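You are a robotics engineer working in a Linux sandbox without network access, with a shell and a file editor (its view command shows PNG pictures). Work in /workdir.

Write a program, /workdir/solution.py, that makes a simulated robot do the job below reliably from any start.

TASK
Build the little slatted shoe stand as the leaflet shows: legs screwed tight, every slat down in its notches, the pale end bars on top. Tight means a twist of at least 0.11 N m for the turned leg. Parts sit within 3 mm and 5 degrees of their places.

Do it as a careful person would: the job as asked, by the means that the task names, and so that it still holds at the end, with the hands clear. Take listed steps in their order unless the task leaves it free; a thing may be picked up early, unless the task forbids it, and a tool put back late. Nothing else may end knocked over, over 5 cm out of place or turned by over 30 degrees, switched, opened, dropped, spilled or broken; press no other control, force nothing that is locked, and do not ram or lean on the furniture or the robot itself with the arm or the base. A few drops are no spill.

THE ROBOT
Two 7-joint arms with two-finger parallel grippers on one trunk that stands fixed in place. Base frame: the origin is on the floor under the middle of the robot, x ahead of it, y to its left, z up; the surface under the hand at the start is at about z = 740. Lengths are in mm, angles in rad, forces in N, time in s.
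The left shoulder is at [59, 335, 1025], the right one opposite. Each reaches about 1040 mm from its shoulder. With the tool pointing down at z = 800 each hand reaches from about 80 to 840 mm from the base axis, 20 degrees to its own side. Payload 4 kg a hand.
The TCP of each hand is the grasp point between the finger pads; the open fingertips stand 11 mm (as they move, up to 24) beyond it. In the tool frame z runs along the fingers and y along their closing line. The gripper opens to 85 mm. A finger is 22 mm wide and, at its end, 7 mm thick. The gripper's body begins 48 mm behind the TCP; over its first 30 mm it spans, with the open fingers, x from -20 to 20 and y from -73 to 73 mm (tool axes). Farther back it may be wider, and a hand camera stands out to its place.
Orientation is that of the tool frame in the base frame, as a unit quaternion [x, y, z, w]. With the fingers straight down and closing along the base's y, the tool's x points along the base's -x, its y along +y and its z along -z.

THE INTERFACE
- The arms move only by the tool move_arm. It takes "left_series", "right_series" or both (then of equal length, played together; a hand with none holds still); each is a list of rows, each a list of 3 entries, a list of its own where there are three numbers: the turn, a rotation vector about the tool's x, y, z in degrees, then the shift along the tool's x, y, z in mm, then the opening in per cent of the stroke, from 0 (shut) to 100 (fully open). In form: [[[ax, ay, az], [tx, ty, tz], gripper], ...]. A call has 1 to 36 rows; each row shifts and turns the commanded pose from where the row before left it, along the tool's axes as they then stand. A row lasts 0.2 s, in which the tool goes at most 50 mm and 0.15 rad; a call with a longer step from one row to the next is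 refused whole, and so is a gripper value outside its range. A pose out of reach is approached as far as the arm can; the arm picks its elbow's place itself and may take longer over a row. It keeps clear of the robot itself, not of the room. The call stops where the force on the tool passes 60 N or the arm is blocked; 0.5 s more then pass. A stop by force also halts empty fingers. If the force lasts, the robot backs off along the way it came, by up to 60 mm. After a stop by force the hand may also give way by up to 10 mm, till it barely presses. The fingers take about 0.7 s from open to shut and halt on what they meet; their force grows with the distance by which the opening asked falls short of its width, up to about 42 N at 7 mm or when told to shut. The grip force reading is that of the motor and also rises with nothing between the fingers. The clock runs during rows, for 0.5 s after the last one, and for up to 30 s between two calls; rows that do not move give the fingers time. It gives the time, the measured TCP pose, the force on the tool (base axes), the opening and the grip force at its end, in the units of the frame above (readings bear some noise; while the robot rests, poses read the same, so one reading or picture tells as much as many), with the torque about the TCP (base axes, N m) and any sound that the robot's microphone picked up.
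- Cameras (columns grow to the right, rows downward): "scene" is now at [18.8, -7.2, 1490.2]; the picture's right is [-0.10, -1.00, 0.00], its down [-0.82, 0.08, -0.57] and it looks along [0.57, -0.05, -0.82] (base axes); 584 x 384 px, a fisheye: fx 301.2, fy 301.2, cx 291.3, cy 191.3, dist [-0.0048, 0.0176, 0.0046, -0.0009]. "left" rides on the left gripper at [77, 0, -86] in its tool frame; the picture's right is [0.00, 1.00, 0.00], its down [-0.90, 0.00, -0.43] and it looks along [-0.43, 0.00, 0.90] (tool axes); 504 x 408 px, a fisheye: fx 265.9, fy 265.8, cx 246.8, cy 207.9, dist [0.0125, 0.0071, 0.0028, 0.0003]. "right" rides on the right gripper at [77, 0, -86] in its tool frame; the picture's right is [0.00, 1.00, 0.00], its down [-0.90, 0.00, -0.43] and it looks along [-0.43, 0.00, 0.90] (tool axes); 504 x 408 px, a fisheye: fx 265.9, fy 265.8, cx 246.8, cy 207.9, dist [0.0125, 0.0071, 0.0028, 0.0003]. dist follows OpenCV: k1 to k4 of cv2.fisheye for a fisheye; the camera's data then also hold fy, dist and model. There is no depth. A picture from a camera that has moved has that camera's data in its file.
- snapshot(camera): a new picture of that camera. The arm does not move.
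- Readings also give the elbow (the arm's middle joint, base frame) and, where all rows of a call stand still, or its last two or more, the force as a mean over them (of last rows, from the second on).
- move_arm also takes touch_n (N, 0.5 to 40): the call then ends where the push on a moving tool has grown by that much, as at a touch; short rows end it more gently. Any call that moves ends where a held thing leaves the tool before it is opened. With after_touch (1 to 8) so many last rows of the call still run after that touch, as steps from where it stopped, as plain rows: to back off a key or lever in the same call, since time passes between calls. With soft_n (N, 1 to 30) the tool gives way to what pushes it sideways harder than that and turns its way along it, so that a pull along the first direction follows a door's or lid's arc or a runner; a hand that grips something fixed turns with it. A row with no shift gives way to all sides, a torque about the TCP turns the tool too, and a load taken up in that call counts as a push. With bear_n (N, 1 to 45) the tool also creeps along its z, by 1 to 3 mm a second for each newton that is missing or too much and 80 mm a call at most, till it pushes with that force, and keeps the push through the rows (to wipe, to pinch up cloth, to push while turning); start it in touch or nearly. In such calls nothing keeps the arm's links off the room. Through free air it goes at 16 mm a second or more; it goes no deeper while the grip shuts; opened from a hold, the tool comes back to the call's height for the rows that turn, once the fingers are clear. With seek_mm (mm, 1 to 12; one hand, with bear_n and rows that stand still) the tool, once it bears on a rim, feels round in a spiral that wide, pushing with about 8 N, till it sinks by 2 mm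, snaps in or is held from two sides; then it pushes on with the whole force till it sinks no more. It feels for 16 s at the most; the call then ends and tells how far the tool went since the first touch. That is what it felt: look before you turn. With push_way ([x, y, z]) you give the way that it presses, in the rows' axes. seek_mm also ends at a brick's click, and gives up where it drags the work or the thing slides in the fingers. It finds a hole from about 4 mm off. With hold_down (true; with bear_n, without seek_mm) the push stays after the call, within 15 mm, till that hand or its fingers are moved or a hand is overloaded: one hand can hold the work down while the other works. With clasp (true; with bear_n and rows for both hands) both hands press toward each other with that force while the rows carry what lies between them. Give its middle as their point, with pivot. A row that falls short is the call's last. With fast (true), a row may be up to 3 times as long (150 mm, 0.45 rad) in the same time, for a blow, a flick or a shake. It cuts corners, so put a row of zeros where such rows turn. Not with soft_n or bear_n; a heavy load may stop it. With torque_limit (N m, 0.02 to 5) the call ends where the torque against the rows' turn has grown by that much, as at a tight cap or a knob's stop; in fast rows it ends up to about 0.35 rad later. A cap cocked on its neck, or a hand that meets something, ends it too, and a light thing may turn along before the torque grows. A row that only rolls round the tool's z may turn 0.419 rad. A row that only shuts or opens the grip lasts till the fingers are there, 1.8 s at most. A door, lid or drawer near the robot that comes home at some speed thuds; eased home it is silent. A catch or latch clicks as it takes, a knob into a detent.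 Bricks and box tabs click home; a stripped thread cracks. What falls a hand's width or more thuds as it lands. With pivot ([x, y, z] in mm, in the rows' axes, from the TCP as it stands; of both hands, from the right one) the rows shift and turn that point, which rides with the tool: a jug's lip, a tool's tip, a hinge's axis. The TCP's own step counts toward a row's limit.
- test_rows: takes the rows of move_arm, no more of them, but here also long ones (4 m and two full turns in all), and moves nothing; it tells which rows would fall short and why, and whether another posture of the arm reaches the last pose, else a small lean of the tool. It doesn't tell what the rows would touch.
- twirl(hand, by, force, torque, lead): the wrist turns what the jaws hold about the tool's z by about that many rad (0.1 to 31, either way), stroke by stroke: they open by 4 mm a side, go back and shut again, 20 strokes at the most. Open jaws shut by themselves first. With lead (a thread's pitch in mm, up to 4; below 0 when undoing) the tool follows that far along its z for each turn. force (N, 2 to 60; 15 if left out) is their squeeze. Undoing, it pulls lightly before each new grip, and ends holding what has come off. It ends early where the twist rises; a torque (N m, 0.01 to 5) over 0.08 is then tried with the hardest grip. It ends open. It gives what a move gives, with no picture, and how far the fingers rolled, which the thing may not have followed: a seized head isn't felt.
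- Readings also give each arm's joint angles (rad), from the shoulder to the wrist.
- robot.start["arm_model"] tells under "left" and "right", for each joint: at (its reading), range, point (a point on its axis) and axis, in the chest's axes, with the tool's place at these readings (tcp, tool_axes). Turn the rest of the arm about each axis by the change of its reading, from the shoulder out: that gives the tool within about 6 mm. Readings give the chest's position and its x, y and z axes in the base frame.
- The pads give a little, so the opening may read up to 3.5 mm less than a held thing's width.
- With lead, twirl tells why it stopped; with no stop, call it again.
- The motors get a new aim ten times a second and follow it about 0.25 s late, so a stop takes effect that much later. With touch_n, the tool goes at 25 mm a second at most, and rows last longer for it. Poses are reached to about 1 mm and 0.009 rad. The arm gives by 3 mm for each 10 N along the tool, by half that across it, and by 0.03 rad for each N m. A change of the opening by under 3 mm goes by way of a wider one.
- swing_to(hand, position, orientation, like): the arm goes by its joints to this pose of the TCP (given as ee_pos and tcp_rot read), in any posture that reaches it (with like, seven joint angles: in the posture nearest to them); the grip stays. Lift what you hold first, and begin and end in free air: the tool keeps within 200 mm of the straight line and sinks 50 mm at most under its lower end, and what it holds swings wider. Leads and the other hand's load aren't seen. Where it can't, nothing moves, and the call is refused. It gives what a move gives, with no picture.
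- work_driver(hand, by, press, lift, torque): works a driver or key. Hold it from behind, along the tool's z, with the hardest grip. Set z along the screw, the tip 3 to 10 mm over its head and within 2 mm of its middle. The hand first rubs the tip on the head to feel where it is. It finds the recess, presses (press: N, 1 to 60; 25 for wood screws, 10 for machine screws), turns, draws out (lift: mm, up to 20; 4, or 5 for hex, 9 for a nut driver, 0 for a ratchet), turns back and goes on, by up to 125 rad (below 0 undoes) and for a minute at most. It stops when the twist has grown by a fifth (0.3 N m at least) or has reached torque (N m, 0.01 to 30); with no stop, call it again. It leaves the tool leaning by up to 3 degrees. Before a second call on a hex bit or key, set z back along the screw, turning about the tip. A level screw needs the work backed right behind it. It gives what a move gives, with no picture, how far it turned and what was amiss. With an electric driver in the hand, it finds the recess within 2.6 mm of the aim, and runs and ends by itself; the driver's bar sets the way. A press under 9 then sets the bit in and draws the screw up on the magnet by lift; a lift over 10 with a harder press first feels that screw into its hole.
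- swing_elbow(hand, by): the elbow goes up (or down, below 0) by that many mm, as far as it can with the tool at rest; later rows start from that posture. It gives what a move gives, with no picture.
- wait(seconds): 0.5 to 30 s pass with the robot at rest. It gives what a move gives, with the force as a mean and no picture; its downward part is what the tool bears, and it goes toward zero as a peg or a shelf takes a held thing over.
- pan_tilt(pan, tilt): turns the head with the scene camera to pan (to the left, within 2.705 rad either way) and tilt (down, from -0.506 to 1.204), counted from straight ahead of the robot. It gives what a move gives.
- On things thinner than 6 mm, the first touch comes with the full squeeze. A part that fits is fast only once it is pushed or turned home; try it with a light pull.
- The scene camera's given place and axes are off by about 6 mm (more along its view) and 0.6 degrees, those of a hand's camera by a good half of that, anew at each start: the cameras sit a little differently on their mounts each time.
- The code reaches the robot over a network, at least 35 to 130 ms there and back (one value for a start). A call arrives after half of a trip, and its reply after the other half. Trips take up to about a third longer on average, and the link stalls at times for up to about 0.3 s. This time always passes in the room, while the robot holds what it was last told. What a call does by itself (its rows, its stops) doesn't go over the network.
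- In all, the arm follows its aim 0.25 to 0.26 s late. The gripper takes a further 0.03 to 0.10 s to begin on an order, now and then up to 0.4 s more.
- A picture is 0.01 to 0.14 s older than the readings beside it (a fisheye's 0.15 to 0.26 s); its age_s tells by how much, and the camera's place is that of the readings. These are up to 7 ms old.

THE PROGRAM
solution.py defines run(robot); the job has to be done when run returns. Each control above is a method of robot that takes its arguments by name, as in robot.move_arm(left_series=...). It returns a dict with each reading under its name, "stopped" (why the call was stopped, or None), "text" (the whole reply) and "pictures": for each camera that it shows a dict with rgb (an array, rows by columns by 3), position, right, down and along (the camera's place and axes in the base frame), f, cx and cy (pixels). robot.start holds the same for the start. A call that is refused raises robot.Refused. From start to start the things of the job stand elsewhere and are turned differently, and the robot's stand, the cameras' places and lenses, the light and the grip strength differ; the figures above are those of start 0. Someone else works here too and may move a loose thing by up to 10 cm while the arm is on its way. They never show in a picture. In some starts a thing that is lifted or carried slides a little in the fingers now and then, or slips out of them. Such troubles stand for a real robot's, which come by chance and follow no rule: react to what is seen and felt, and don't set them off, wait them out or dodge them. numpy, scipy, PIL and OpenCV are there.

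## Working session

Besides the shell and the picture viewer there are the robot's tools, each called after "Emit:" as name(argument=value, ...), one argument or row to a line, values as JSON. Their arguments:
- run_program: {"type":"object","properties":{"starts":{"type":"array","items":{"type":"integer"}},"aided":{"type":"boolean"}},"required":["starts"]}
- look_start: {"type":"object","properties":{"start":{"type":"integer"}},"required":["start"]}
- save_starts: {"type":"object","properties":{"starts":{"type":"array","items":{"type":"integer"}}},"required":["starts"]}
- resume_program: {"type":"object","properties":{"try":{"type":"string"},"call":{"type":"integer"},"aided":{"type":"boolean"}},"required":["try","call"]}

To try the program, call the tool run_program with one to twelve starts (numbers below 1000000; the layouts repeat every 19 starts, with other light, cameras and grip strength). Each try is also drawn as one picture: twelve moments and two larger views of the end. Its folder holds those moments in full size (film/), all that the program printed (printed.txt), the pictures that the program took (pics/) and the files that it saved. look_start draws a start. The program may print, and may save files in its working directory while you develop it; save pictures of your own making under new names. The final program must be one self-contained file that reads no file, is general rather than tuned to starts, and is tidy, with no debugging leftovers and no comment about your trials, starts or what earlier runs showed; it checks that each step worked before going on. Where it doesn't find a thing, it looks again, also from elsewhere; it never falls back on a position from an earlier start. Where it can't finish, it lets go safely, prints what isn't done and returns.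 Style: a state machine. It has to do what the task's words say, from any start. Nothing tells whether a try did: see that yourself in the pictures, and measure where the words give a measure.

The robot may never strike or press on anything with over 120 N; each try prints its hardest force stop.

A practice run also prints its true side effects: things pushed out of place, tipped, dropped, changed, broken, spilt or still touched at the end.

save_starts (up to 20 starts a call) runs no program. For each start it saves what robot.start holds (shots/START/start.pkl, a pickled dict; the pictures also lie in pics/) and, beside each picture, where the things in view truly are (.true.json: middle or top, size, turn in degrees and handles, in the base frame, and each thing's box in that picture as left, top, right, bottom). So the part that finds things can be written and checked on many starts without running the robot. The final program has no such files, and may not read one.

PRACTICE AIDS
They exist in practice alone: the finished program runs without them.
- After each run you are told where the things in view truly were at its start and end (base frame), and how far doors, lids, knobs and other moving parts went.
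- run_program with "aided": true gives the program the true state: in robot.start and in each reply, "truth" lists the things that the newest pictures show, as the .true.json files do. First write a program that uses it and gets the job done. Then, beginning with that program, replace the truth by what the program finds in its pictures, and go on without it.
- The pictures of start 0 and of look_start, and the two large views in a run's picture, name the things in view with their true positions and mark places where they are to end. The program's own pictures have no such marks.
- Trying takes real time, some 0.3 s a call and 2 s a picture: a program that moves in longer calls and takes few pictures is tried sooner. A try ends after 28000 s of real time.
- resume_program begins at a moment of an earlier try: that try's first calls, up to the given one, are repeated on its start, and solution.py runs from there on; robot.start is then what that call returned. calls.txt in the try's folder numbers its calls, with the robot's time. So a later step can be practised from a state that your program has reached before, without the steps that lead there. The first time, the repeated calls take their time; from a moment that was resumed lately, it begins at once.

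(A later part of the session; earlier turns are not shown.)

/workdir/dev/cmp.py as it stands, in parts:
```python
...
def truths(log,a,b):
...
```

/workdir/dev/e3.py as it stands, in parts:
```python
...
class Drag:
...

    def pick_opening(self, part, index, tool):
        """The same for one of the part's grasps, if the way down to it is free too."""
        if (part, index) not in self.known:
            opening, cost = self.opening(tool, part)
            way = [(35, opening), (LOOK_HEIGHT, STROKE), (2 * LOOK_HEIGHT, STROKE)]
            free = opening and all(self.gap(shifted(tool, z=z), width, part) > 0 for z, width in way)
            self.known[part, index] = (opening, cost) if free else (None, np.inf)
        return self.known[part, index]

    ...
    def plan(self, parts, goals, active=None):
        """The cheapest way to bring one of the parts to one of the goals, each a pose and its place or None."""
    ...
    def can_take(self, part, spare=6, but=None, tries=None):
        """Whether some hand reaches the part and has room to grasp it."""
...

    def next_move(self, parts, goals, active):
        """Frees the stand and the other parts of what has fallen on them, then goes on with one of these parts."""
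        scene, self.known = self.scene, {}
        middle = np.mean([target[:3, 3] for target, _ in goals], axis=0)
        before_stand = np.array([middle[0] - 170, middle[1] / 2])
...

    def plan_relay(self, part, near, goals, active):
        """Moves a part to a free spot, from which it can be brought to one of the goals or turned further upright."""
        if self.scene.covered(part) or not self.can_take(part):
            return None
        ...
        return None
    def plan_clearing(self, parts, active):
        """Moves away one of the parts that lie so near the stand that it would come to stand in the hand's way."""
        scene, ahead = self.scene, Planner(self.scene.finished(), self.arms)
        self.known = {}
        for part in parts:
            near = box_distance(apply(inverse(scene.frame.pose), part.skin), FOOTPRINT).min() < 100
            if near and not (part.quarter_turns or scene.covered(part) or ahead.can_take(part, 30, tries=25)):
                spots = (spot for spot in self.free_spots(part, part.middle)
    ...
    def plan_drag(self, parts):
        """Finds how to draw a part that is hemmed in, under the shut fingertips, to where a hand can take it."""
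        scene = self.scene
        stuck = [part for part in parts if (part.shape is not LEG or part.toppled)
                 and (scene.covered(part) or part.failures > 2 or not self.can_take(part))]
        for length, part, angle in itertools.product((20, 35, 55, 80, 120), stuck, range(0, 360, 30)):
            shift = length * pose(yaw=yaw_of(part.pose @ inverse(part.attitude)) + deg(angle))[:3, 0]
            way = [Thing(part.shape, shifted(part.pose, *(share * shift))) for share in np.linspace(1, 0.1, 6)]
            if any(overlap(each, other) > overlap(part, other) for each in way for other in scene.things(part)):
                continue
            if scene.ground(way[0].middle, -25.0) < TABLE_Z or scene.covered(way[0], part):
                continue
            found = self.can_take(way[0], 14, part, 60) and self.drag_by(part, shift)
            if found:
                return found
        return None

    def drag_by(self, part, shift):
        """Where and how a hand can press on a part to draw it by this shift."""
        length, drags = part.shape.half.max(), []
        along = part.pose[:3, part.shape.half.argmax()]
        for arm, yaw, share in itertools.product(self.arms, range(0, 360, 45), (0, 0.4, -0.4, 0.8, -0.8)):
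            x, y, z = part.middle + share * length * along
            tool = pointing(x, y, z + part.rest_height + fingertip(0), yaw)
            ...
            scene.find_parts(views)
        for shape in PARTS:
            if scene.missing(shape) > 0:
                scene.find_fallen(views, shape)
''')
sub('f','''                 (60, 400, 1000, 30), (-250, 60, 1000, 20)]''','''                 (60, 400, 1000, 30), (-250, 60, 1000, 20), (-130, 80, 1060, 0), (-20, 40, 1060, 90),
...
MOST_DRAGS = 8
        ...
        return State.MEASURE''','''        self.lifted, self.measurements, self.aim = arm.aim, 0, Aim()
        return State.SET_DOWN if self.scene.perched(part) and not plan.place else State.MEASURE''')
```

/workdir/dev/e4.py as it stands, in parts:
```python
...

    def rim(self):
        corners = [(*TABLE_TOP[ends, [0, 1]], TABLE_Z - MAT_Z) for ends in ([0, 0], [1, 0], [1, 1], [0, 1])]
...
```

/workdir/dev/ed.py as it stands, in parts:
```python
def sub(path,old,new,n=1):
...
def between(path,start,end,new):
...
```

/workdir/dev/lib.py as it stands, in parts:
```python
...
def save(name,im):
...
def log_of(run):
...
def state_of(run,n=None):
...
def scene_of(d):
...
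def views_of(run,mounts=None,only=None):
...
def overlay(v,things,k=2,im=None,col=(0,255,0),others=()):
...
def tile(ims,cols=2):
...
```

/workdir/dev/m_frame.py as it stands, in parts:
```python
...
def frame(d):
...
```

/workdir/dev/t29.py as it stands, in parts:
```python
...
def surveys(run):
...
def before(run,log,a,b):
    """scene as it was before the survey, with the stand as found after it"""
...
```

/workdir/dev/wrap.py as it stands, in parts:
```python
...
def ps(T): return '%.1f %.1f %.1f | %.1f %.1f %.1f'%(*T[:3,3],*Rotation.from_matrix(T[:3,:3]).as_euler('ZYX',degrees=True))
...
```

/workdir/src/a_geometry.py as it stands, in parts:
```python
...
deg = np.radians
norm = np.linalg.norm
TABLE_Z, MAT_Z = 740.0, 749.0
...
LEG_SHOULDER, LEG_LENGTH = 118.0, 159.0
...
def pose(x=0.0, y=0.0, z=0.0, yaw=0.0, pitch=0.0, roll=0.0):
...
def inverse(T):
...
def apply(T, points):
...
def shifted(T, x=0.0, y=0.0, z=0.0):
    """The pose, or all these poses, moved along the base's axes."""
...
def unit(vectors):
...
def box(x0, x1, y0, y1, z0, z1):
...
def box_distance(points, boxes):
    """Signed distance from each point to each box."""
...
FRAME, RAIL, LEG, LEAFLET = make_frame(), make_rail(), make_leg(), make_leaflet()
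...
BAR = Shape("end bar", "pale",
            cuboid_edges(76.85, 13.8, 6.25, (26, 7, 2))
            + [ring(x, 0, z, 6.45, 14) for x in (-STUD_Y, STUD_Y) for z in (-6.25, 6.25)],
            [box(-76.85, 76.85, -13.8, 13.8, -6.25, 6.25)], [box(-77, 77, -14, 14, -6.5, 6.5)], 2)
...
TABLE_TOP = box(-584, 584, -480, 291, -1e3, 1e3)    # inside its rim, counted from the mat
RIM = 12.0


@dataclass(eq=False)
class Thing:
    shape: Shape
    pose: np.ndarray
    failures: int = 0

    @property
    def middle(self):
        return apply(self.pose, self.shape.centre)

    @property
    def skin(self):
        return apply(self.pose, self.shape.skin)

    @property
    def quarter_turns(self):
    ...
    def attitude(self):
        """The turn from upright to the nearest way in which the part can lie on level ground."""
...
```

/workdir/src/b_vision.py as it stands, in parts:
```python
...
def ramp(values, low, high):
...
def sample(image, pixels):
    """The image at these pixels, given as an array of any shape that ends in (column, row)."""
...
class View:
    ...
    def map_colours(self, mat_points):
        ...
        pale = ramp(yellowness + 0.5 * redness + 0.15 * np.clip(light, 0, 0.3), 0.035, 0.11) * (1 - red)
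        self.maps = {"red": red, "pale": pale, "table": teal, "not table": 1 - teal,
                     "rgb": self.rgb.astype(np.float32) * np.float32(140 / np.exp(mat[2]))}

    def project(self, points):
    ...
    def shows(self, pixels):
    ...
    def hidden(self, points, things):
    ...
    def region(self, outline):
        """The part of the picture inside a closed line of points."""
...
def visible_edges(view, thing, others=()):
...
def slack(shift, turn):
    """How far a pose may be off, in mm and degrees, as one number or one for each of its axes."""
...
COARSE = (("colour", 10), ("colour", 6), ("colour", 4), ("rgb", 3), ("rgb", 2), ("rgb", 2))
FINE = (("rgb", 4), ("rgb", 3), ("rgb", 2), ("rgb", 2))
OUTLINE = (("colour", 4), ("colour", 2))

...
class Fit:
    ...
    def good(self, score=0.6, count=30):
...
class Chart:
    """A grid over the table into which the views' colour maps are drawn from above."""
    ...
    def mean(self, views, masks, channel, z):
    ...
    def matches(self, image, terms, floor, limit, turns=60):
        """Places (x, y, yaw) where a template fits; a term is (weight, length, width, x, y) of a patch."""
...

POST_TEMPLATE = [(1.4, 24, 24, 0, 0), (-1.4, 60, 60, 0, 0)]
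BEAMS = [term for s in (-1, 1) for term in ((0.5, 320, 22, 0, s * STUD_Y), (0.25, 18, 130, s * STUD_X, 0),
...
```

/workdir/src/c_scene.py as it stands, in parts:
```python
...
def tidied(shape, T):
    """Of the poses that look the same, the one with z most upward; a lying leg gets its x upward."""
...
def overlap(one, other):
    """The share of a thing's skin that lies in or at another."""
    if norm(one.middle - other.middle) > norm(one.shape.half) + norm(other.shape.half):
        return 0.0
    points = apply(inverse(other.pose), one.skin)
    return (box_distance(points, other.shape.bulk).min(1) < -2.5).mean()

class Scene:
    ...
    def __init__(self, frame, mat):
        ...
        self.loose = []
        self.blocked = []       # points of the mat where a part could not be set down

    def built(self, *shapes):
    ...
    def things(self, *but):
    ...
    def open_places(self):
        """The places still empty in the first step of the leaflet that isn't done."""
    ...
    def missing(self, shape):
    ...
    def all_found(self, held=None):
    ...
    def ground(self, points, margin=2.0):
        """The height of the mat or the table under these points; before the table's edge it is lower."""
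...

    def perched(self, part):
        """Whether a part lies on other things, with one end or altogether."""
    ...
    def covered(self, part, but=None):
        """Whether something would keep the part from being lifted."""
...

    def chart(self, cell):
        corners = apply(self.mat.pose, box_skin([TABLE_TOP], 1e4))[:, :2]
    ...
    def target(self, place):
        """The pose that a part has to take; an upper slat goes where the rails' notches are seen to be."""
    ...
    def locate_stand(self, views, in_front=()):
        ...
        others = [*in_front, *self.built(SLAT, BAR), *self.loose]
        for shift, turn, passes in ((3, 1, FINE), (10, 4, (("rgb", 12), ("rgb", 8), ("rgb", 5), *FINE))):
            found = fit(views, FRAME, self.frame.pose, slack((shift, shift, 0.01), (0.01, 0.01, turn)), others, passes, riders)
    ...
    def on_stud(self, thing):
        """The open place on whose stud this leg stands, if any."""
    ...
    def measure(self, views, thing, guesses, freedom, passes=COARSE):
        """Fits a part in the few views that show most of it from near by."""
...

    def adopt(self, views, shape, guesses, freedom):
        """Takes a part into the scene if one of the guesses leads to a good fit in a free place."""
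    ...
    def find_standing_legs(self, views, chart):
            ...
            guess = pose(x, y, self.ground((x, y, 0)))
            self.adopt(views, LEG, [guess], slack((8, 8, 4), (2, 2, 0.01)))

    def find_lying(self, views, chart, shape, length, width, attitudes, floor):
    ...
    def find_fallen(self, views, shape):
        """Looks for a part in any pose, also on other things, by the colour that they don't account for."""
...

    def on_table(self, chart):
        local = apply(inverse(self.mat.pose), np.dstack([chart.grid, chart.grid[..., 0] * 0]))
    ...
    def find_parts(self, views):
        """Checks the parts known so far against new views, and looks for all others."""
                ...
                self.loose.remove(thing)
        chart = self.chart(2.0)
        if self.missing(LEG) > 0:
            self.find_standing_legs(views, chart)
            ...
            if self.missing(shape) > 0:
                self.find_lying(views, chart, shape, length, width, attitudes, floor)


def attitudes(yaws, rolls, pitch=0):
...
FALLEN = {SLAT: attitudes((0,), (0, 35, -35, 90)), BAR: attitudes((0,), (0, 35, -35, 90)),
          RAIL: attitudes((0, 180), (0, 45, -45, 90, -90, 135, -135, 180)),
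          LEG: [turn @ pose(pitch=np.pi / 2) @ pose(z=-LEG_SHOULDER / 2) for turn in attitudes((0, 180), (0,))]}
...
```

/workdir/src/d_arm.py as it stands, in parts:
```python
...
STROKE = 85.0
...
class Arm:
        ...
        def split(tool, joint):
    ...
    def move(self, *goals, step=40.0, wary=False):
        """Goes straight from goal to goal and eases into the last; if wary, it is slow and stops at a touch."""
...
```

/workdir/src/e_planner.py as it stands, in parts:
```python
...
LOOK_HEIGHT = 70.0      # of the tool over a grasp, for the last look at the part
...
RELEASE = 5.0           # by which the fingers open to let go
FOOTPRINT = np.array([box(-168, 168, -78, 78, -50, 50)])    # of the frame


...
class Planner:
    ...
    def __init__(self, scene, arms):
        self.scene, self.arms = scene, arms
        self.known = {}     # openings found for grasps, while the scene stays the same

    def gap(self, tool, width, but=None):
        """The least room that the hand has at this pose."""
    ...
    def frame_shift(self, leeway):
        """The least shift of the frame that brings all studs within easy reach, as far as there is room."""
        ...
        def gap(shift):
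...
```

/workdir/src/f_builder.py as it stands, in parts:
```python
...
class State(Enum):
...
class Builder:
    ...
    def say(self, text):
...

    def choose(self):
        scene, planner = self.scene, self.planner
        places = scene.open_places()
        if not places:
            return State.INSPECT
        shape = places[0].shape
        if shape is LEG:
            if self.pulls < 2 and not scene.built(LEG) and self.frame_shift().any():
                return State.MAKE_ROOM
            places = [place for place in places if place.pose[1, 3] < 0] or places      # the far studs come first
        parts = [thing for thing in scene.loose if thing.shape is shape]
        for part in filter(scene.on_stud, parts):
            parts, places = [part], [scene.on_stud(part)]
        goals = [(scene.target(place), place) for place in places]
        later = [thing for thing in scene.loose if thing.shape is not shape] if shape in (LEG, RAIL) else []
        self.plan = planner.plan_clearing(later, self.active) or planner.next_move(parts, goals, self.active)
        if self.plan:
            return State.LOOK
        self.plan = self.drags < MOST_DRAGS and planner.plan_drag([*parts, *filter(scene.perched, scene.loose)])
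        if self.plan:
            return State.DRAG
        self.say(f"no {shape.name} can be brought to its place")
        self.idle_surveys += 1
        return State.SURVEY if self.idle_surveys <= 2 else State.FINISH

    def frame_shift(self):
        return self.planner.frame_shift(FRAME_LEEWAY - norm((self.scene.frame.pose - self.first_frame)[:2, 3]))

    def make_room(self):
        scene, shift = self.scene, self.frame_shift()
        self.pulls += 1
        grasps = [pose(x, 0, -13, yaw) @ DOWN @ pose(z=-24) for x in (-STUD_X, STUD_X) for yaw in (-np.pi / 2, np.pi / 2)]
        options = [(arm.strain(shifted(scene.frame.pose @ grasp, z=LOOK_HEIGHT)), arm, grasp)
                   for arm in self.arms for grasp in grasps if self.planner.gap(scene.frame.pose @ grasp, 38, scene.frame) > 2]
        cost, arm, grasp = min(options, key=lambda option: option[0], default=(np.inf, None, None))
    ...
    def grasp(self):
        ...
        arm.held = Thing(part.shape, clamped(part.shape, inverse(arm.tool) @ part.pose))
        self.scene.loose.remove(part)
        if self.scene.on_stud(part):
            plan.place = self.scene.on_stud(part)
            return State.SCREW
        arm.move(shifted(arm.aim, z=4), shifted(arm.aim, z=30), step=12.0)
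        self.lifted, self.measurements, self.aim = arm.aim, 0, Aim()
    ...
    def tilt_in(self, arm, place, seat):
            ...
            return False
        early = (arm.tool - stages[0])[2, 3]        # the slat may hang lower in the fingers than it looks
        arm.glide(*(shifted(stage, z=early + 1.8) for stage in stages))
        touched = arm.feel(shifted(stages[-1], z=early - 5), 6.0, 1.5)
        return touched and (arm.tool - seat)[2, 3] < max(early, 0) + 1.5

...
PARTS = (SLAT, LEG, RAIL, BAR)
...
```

```bash
cd /workdir/dev; cat > t31.py <<'E'
from t29 import *
# t31.py RUN SURVEYEND x y z : the best views of a place, with the known things
ims=[]
args=sys.argv[1:]
while args:
    run,b,x,y,z=args[:5]; args=args[5:]; b=int(b); p=np.array([x,y,z],float)
    a=[a for a,bb in surveys(run) if bb==b][0]; d=state_of(run,b); s=scene_of(d)
    vs=views_of(run,d['mounts'],range(a+1,b+1))[0]
    vs=[v for v in vs.values() if v.shows(v.project(p[None]))[0]]
    vs=sorted(vs,key=lambda v:norm(v.eye-p)+0.8*norm(v.project(p[None])[0]-(250,150)))[:3]
    for v in vs:
        im=overlay(v,[t for t in s.loose if s.perched(t) or t.toppled],2); u=(v.project(p[None])[0]*2).astype(int)
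        im=cv2.copyMakeBorder(im,200,200,200,200,cv2.BORDER_CONSTANT); ims.append(im[u[1]+40:u[1]+360,u[0]:u[0]+400])
save('m.png',tile(ims,3))
E
OMP_NUM_THREADS=1 python t31.py 017_start3 163 549 -104 782 017_start9 536 516 -140 780 017_start14 177 568 33 791 2>&1 | grep -v -i gimbal
```

```text
(no output)
```

View /workdir/view/m.png

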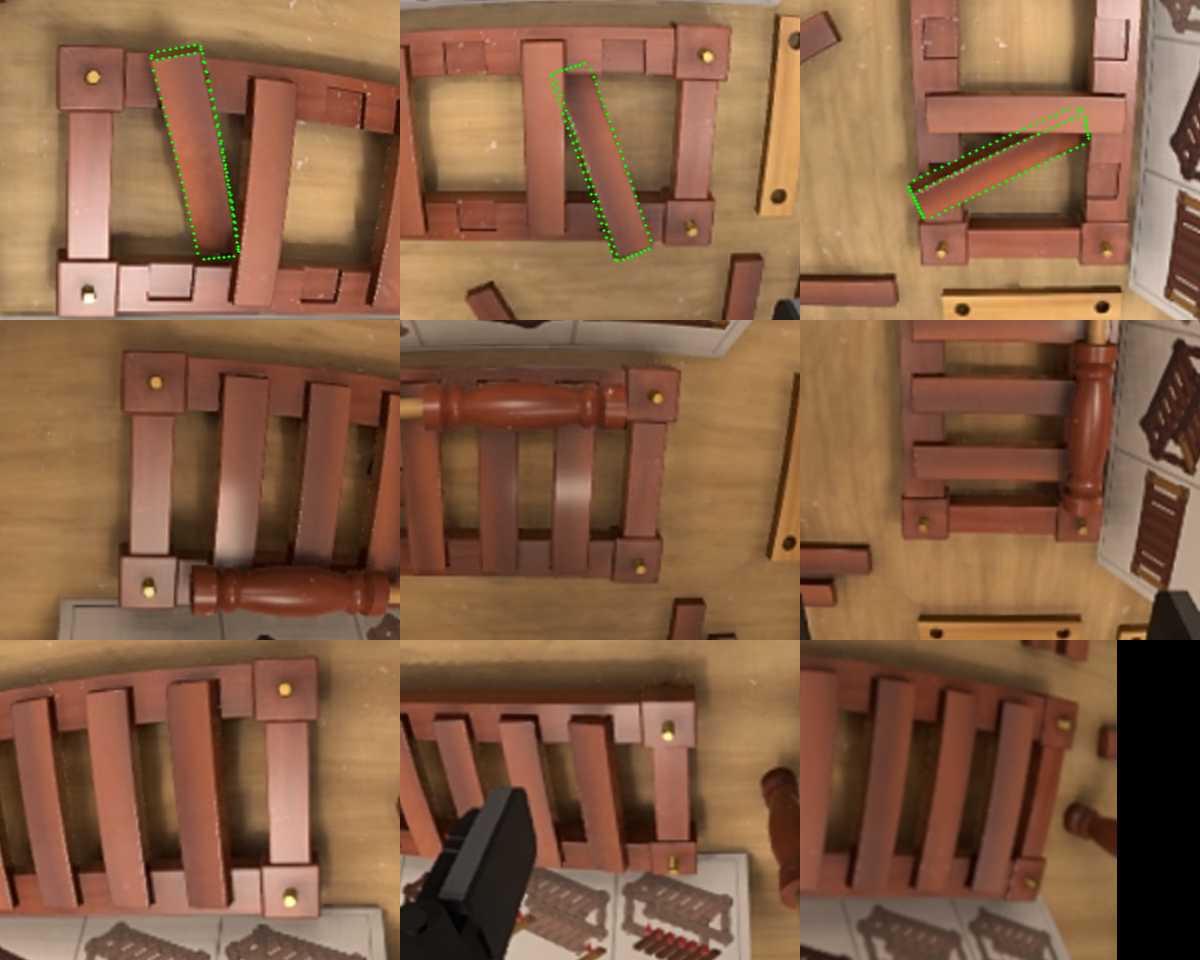

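```bash
cd /workdir/dev; cat > e5.py <<'E'
from ed import *
# ---------- geometry
sub('a','''RIM = 12.0
''','''RIM = 12.0
FOOTPRINT = np.array([box(-168, 168, -78, 78, -50, 250)])       # of the stand, counted from the frame
''')
sub('e','''FOOTPRINT = np.array([box(-168, 168, -78, 78, -50, 50)])    # of the frame
''','')
sub('a','''    @property
    def quarter_turns(self):''','''    @property
    def axis(self):
        return self.pose[:3, self.shape.half.argmax()]

    def moved(self, shift):
        return Thing(self.shape, shifted(self.pose, *shift))

    @property
    def quarter_turns(self):''')
# ---------- vision
sub('b','''        self.maps = {"red": red, "pale": pale, "table": teal, "not table": 1 - teal,
                     "rgb": self.rgb.astype(np.float32) * np.float32(140 / np.exp(mat[2]))}''','''        rgb = self.rgb.astype(np.float32) * np.float32(140 / np.exp(mat[2]))
        slope = norm(np.dstack(np.gradient(cv2.GaussianBlur(rgb, (0, 0), 0.8), axis=(0, 1))), axis=-1)
        self.maps = {"red": red, "pale": pale, "table": teal, "not table": 1 - teal, "rgb": rgb, "edge": ramp(slope, 3, 10)}''')
sub('b','''

@dataclass
class Edges:''','''
    def off_edges(self, things):
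        """The part of the picture that shows neither the fingers nor an edge of these things."""
        blind = np.zeros(self.clear.shape, np.uint8)
        for thing in things:
            edges = visible_edges(self, thing, [other for other in things if other is not thing])
            strokes = edges.pixels[:, None] + np.array([[-5], [5]]) * edges.normals[:, None, ::-1] * (1, -1)
            cv2.polylines(blind, list(strokes.round().astype(np.int32)), False, 1, 4)
        return self.clear & (blind == 0)


@dataclass
class Edges:''')
sub('b','''OUTLINE = (''','''WIDE = (("rgb", 8), ("rgb", 5), *FINE)
OUTLINE = (''')
sub('c','''(("rgb", 12), ("rgb", 8), ("rgb", 5), *FINE)''','''(("rgb", 12), *WIDE)''')
sub('b','''POST_TEMPLATE =''','''def outline_template(length, width):
    return [term for s in (-1, 1) for term in ((0.4, length, 4, 0, s * width / 2), (0.1, 4, width, s * length / 2, 0))]


POST_TEMPLATE =''')
# ---------- scene
sub('c','''    points = apply(inverse(other.pose), one.skin)
''','''    points = apply(inverse(other.pose) @ one.pose, np.vstack([one.shape.skin, one.shape.core]))
''')
sub('c','''"""The share of a thing's skin that lies in or at another."""''','''"""The share of a thing that lies well inside another."""''')
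between('c','''    def perched(self, part):''','''    def chart(self, cell):''','''    def from_stand(self, part):
        """How far a part lies outside the room that the stand takes up."""
        return box_distance(apply(inverse(self.frame.pose), part.skin), FOOTPRINT).min()

    def astray(self, part):
        """Whether a part lies in the stand or on other things, with one end or altogether."""
        raised = part.middle[2] - part.rest_height > MAT_Z + 4
        return (raised or self.from_stand(part) < -10) and not self.on_stud(part)

    def clash(self, part, shifts, but=None):
        """By how much a part gets into other things when it is moved by any of these shifts."""
        others = [thing for thing in self.things(part, but, self.leaflet)
                  if norm((thing.middle - part.middle)[:2]) < norm(thing.shape.half) + norm(part.shape.half) + 120]
        return max(max(overlap(part.moved(shift), other) for shift in shifts) - overlap(part, other)
                   for other in others) if others else 0.0

    def way_out(self, part, but=None):
        """The least shift after which nothing keeps a part from being lifted; None if there is none."""
        across = unit(np.cross(part.axis, (0, 0, 1)))
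        ways = [way for way in (part.axis, -part.axis, across, -across) if way[2] > -0.05]
        shifts = [np.zeros(3)] + [length * way for length in (15, 30, 45, 60) for way in ways]
        for allowed, shift in itertools.product((0.004, 0.03), shifts):
            if self.clash(part, [shift / 2, *(shift + (0, 0, z) for z in range(0, 200, 10))], but) <= allowed:
                return shift
        return None

''')
between('c','''    def adopt(self''','''    def rim(self)''','''    def suspect(self, views, shape, guesses, freedom, passes=COARSE):
        """Fits a part that may lie at one of these guesses. A plain case is taken at once, a doubtful one noted."""
        thing = Thing(shape, guesses[0])
        if self.missing(shape) <= 0 or any(overlap(thing, other) > 0.3 for other in self.things()):
            return
        found = self.measure(views, thing, guesses, freedom, passes)
        if found.good(0.5) and not found.good(0.85):
            thing.pose = found.pose
            slid = [thing.moved(shift * thing.axis).pose for shift in (0, -12, -6, 6, 12)]
            found = max(found, self.measure(views, thing, slid, freedom / 2, WIDE[1:]), key=lambda each: each.score)
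        thing.pose = tidied(shape, found.pose)
        if found.good(0.5, 50) and thing.skin[:, 2].min() > TABLE_Z - 4:
            self.suspects.append((found.score - self.objections(views, thing), thing))
            self.adopt(0.8)

    def adopt(self, least):
        """Takes the suspects with at least this merit into the scene, the best first, as far as they have room."""
        for merit, thing in sorted(self.suspects, key=lambda suspect: -suspect[0]):
            if merit >= least and self.missing(thing.shape) > 0:
                if all(overlap(thing, other) < 0.06 for other in self.things()):
                    self.loose.append(thing)

    def objections(self, views, thing):
        """What speaks against a part: that the views show another colour there, or show it off the table."""
        core, others, rim = apply(thing.pose, thing.shape.core), self.things(thing), self.rim()
        wrong, outside = [], []
        for view in views:
            pixels = view.project(core)
            pixels = pixels[view.shows(pixels) & ~view.hidden(core, others)]
            if len(pixels):
                wrong += list(sample(view.maps[thing.shape.colour], pixels) < 0.4)
                outside += list(sample(view.region(rim).astype(np.float32), pixels) < 0.5)
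        usual = 0.08 if thing.shape in (LEG, BAR) else 0.01
        return 1.5 * max(np.mean(wrong) - usual, 0) + max(np.mean(outside) - 0.35, 0) if wrong else 1.0

''')
sub('c','self.adopt(views, ','self.suspect(views, ',0)
sub('c','''        self.blocked = [] ''','''        self.suspects = []      # parts that the last search may have seen, each with its merit
        self.blocked = [] ''')
sub('c','''    def on_table(self, chart):''','''    def find_on_stand(self, views, shape):
        """Looks for a part that lies about level on the stand, by the edges that the stand doesn't account for."""
        middle = self.frame.middle
        chart = Chart(middle[:2] - 280, middle[:2] + 280, 2.0)
        views = sorted(views, key=lambda view: norm(view.eye - middle))[:12]
        masks = [view.off_edges([thing for thing in self.things(self.leaflet) if self.from_stand(thing) < 100])
                 for view in views]
        length, width, height = (LEG_SHOULDER, 28, 14) if shape is LEG else 2 * shape.half
        decks = {round(thing.skin[:, 2].max()) for thing in self.built()} | {round(self.frame.pose[2, 3])}
        for z in decks:
            image = chart.mean(views, masks, "edge", z + height)
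            image *= np.abs(apply(inverse(self.frame.pose), np.dstack([chart.grid, image]))[..., 1]) < 130
            for x, y, yaw in chart.matches(image, outline_template(length, width), 0.15, 3):
                level = pose(x, y, z + (height if shape is LEG else height / 2), yaw)
                guesses = [level @ attitude for attitude in FALLEN[shape] if shape is LEG or abs(attitude[2, 2]) > 0.9]
                self.suspect(views, shape, guesses, slack(5, (4, 4, 0.01) if shape is LEG else (10, 4, 4)), WIDE)

    def find_at_places(self, views):
        """Looks for parts that lie askew at open places."""
        for place in self.open_places():
            if place.shape is not LEG:
                guesses = [shifted(self.target(place), z=z) @ pose(roll=deg(roll))
                           for z, roll in ((5, 0), (3, 12), (3, -12), (place.depth, 0))]
                self.suspect(views, place.shape, guesses, slack(4, (8, 4, 3)), WIDE)

    def find_strays(self, views):
        """Looks in all ways for the parts that don't simply lie on the table, and takes the likeliest."""
        self.find_at_places(views)
        for shape, search in itertools.product(PARTS, (self.find_fallen, self.find_on_stand)):
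            if self.missing(shape) > 0:
                search(views, shape)
        self.adopt(0.58)

    def on_table(self, chart):''')
sub('c','''        chart = self.chart(2.0)
        if self.missing(LEG)''','''        chart, self.suspects = self.chart(2.0), []
        if self.missing(LEG)''')
sub('c','''                self.find_lying(views, chart, shape, length, width, attitudes, floor)
''','''                self.find_lying(views, chart, shape, length, width, attitudes, floor)
        self.adopt(0.72)
''')
# ---------- planner
sub('e','''            way = [(35, opening), (LOOK_HEIGHT, STROKE), (2 * LOOK_HEIGHT, STROKE)]
            free = opening and all(self.gap(shifted(tool, z=z), width, part) > 0 for z, width in way)
''','''            out = self.way_out(part)
            way = [((0, 0, 35), opening), ((0, 0, LOOK_HEIGHT), STROKE), ((0, 0, 2 * LOOK_HEIGHT), STROKE),
                   (out, part.grip_width)]
            free = opening and out is not None and all(self.gap(shifted(tool, *at), width, part) > 0 for at, width in way)
''')
sub('e','''    def pick_opening(self''','''    def way_out(self, part):
        if part not in self.known:
            self.known[part] = self.scene.way_out(part) if part in self.scene.loose else np.zeros(3)
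        return self.known[part]

    def pick_opening(self''')
sub('e','''self.known = {}     # openings found for grasps, while the scene stays the same''','''self.known = {}     # what has been worked out for parts and their grasps, while the scene stays the same''')
between('e','''    def next_move(self''','''    def plan_relay(self''','''    def before_stand(self):
        return self.scene.frame.middle[:2] * (1, 0.5) - (170, 0)

    def plan_tidying(self, strays, active):
        """Takes away one of the parts that have fallen on the stand or on other parts, the highest first."""
        for part in sorted(strays, key=lambda each: 30 * each.failures - each.middle[2]):
            found = part.failures < 4 and self.plan_relay(part, self.before_stand(), [], active)
            if found:
                return found
        return None

    def plan_building(self, parts, goals, active):
        """Brings one of the parts to one of the goals, or else a step nearer to that."""
        found = self.plan([part for part in parts if not (part.quarter_turns or part.toppled)], goals, active)
        for part in sorted(parts, key=lambda each: norm(each.middle - self.scene.frame.middle) + 200 * each.failures):
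            near = part.middle if part.quarter_turns else self.before_stand()
            found = found or self.plan_relay(part, near, goals, active)
        return found

''')
sub('e','''if self.scene.covered(part) or not self.can_take(part):''','''if self.way_out(part) is None or not self.can_take(part):''')
sub('e','''        self.known = {}
        for part in parts:
            near = box_distance(apply(inverse(scene.frame.pose), part.skin), FOOTPRINT).min() < 100
            if near and not (part.quarter_turns or scene.covered(part) or ahead.can_take(part, 30, tries=25)):''','''        for part in parts:
            if scene.from_stand(part) < 100 and not part.quarter_turns and not ahead.can_take(part, 30, tries=25):''')
between('e','''        scene = self.scene
        stuck = [''','''    def drag_by''','''        scene = self.scene
        parts = [part for part in parts if part.shape is not LEG or part.toppled]
        for length, part, angle in itertools.product((20, 35, 55, 80, 120), parts, range(0, 360, 30)):
            shift = length * unit(pose(yaw=deg(angle))[:3, :3] @ part.axis * (1, 1, 0))
            moved = part.moved(shift)
            if scene.ground(moved.middle, -25.0) < TABLE_Z or overlap(moved, scene.leaflet) > 0:
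                continue
            if scene.clash(part, np.linspace(0.1, 1, 6)[:, None] * shift) > 0.004 or not self.can_take(moved, 14, part, 60):
                continue
            found = scene.way_out(moved, part) is not None and self.drag_by(part, shift)
            if found:
                return found
        return None

''')
sub('e','''        along = part.pose[:3, part.shape.half.argmax()]
''','')
sub('e','share * length * along','share * length * part.axis')
# ---------- builder
sub('f','''        for shape in PARTS:
            if scene.missing(shape) > 0:
                scene.find_fallen(views, shape)
''','''            scene.find_strays(views)
''')
between('f','''    def choose(self):''','''    def frame_shift(self):''','''    def choose(self):
        scene, planner = self.scene, self.planner
        places, planner.known = scene.open_places(), {}
        if not places:
            return State.INSPECT
        shape = places[0].shape
        strays = list(filter(scene.astray, scene.loose))
        self.plan = planner.plan_tidying(strays, self.active) or self.plan_drag(strays)
        if not self.plan and shape is LEG and self.pulls < 2 and not scene.built(LEG) and self.frame_shift().any():
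            return State.MAKE_ROOM
        self.plan = self.plan or self.plan_step(shape, places)
        if self.plan:
            return State.DRAG if isinstance(self.plan, Drag) else State.LOOK
        self.say(f"no {shape.name} can be brought to its place")
        self.idle_surveys += 1
        return State.SURVEY if self.idle_surveys <= 2 else State.FINISH

    def plan_step(self, shape, places):
        """The next move toward filling one of these places."""
        scene, planner = self.scene, self.planner
        parts = [thing for thing in scene.loose if thing.shape is shape]
        later = [thing for thing in scene.loose if thing.shape is not shape] if shape in (LEG, RAIL) else []
        if shape is LEG:
            places = [place for place in places if place.pose[1, 3] < 0] or places      # the far studs come first
        for part in filter(scene.on_stud, parts):
            parts, places = [part], [scene.on_stud(part)]
        goals = [(scene.target(place), place) for place in places]
        return (planner.plan_clearing(later, self.active) or planner.plan_building(parts, goals, self.active)
                or self.plan_drag([part for part in parts if not planner.can_take(part, 14)]))

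    def plan_drag(self, parts):
        return self.planner.plan_drag(parts) if self.drags < MOST_DRAGS else None

''')
sub('f','''        self.scene.loose.remove(part)
        if self.scene.on_stud(part):
            plan.place = self.scene.on_stud(part)
            return State.SCREW
''','''        astray, way_out = self.scene.astray(part), self.planner.way_out(part)
        self.scene.loose.remove(part)
        if self.scene.on_stud(part):
            plan.place = self.scene.on_stud(part)
            return State.SCREW
        if way_out.any():
            arm.move(shifted(arm.aim, *way_out), step=4.0)
''')
sub('f','''State.SET_DOWN if self.scene.perched(part) and not plan.place''','''State.SET_DOWN if astray and not plan.place''')
sub('f','''        early = (arm.tool - stages[0])[2, 3]        # the slat may hang lower in the fingers than it looks
''','''        early = (arm.tool - stages[0])[2, 3]        # the slat may hang lower in the fingers than it looks
        if early > 11:
            return False
''')
E
python e5.py; sed -i 's/s\.perched/s.astray/g' cmp.py t31.py; cat > t32.py <<'E'
from t29 import *
for arg in sys.argv[1:]:
    run,*only=arg.split(':'); log=log_of(run)
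    for a,b in surveys(run):
        if only and str(b) not in only: continue
        s,views=before(run,log,a,b); T=truths(log,b-22,b); n=len(s.loose); t0=time.time()
        # seated slats that the truth does not confirm are dropped
        s.find_parts(views); m=len(s.loose)
        if not s.all_found(): s.find_strays(views)
        dist=lambda t:min(norm(t.middle-x['centre']) for x in T)
        print(run,b,len(views),'missing',[s.missing(p) for p in PARTS],'%.0fs'%(time.time()-t0),'worst %.1f'%max(dist(t) for t in s.loose if t.shape is not LEG),flush=True)
        if a or m<len(s.loose):
            for me,t in sorted(s.suspects,key=lambda x:-x[0])[:4]:
                if me>0.5: print('    ','*' if t in s.loose else ' ',t.shape.name,'%.2f'%me,ps(t.pose),'d%.0f'%dist(t),flush=True)
E
export OMP_NUM_THREADS=1; (timeout 570 python t32.py 017_start3 017_start14 017_start6 > o1.txt 2>e1.txt &); timeout 570 python t32.py 017_start9:104:200:299:423:536:708 013_start16 013_start5 > o2.txt 2>e2.txt; while pgrep -f t32.py >/dev/null; do sleep 2; done; cat o1.txt o2.txt; grep -v -i gimbal e1.txt e2.txt | tail -n 5
```

```text
017_start3 49 22 missing [0, 0, 0, 0] 26s worst 2.0
017_start3 163 32 missing [0, 0, 0, 0] 26s worst 1.9
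     * slat 0.87 548.2 -104.2 782.3 | 20.0 20.8 19.2 d2
017_start3 237 12 missing [0, 0, 0, 0] 17s worst 1.9
     * slat 0.81 543.8 -136.6 790.1 | -165.1 -25.5 -78.3 d2
       slat 0.51 555.6 -117.2 789.9 | 176.5 6.8 3.2 d19
017_start3 334 32 missing [0, 0, 0, 0] 24s worst 2.0
     * slat 0.85 568.3 -119.9 804.0 | 179.4 -9.1 2.9 d2
     * slat 0.84 543.6 -143.8 791.8 | -165.4 -28.3 -86.8 d2
017_start14 49 22 missing [0, 0, 0, 0] 29s worst 1.8
017_start14 86 12 missing [0, 0, 0, 0] 4s worst 1.8
017_start14 177 12 missing [0, 0, 0, 0] 13s worst 1.7
     * slat 0.88 566.7 32.5 791.5 | -178.7 -0.4 -12.5 d1
017_start14 329 32 missing [0, 0, 0, 0] 43s worst 1.7
     * leg 0.85 468.7 -133.6 763.8 | -178.5 -90.0 180.0 d171
     * slat 0.81 564.2 29.5 803.0 | 0.8 -0.1 -3.5 d2
017_start14 453 32 missing [0, 0, 0, 0] 39s worst 1.8
     * leg 0.94 467.6 251.5 749.0 | -0.0 0.0 -0.0 d1
     * slat 0.82 564.1 29.8 802.5 | 0.8 -0.2 -3.8 d2
       slat 0.59 671.3 7.1 795.7 | 90.0 -2.0 3.0 d108
017_start6 49 22 missing [0, 0, 0, 0] 31s worst 1.0
017_start6 86 12 missing [0, 0, 0, 0] 4s worst 0.9
017_start6 141 12 missing [0, 0, 0, 0] 22s worst 1.1
     * slat 0.89 465.6 -10.2 783.0 | -162.7 23.7 6.7 d1
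017_start6 237 32 missing [0, 0, 0, 0] 27s worst 1.1
     * slat 0.90 464.5 -10.5 782.4 | -163.1 23.0 7.7 d1
     * slat 0.82 544.4 79.6 780.8 | -1.4 22.8 -0.5 d1
017_start6 352 12 missing [0, 0, 0, 0] 5s worst 1.1
     * leg 0.94 606.9 398.5 749.0 | -0.0 -0.0 0.0 d115
017_start9 104 12 missing [0, 0, 0, 0] 20s worst 1.4
     * slat 0.82 504.5 41.0 779.7 | -145.1 -21.7 -0.6 d1
017_start9 200 32 missing [0, 0, 0, 0] 32s worst 1.8
     * slat 0.86 503.7 41.1 779.9 | -145.4 -21.8 -1.1 d1
     * slat 0.83 497.2 -66.2 779.5 | -1.5 21.4 -1.0 d1
       slat 0.64 507.7 45.5 774.2 | 32.3 5.0 19.2 d7
       slat 0.61 501.1 -65.0 785.1 | 178.7 -9.5 -1.0 d7
017_start9 299 12 missing [0, 0, 0, 0] 26s worst 7.9
     * slat 0.71 505.4 55.8 777.9 | 61.7 19.9 1.1 d0
       slat 0.63 518.7 32.3 794.9 | 179.9 3.6 19.3 d6
       slat 0.63 634.7 -67.1 809.1 | 89.2 -3.8 -13.0 d118
       slat 0.59 499.6 56.7 756.0 | 55.5 0.0 -0.0 d23
017_start9 423 12 missing [0, 0, 0, 0] 25s worst 1.5
     * slat 0.84 517.6 31.7 803.0 | 0.7 0.1 1.1 d1
     * slat 0.77 515.0 47.0 756.0 | -106.3 -0.0 -0.0 d1
       slat 0.77 515.1 47.0 756.0 | 73.9 0.0 0.0 d1
       slat 0.65 633.9 -66.7 809.1 | 88.8 -2.9 -14.5 d118
017_start9 536 32 missing [0, 0, 0, 0] 64s worst 1.6
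     * leg 0.87 573.3 -145.9 809.4 | -89.7 -89.1 -0.0 d59
     * slat 0.82 519.3 35.4 803.5 | 179.7 0.1 -2.5 d1
     * slat 0.76 515.6 46.5 756.0 | 74.4 -0.0 -0.0 d2
       slat 0.75 515.6 46.4 756.0 | 74.4 -0.0 -0.1 d2
017_start9 708 32 missing [0, 0, 0, 0] 33s worst 1.7
     * leg 0.91 518.3 283.6 749.0 | 0.0 -0.0 -0.0 d159
     * leg 0.85 572.1 -146.2 809.1 | -90.0 -88.9 -0.0 d59
       leg 0.59 579.1 -153.4 787.6 | -90.5 -88.3 0.0 d63
       leg 0.53 621.1 -13.3 806.6 | 89.7 -87.2 180.0 d101
013_start16 49 22 missing [0, 0, 0, 0] 26s worst 1.7
013_start16 101 12 missing [0, 0, 0, 0] 7s worst 1.6
     * slat 0.90 518.1 -200.6 756.0 | 179.3 -0.0 0.0 d1
013_start16 413 12 missing [0, 0, 0, 0] 2s worst 1.3
013_start5 49 22 missing [0, 0, 0, 0] 35s worst 1.7
013_start5 80 12 missing [0, 0, 0, 0] 10s worst 1.6
     * slat 0.79 405.0 128.6 756.0 | -0.6 -0.0 -0.0 d1
       slat 0.79 405.0 128.7 756.0 | 179.4 0.0 0.0 d1
013_start5 482 12 missing [0, 0, 0, 0] 4s worst 1.5
     * slat 0.94 412.9 -75.2 756.0 | 77.5 -0.0 0.0 d1
013_start5 513 12 missing [0, 0, 0, 0] 1s worst 1.2
013_start5 562 12 missing [0, 0, 0, 0] 1s worst 1.0
```

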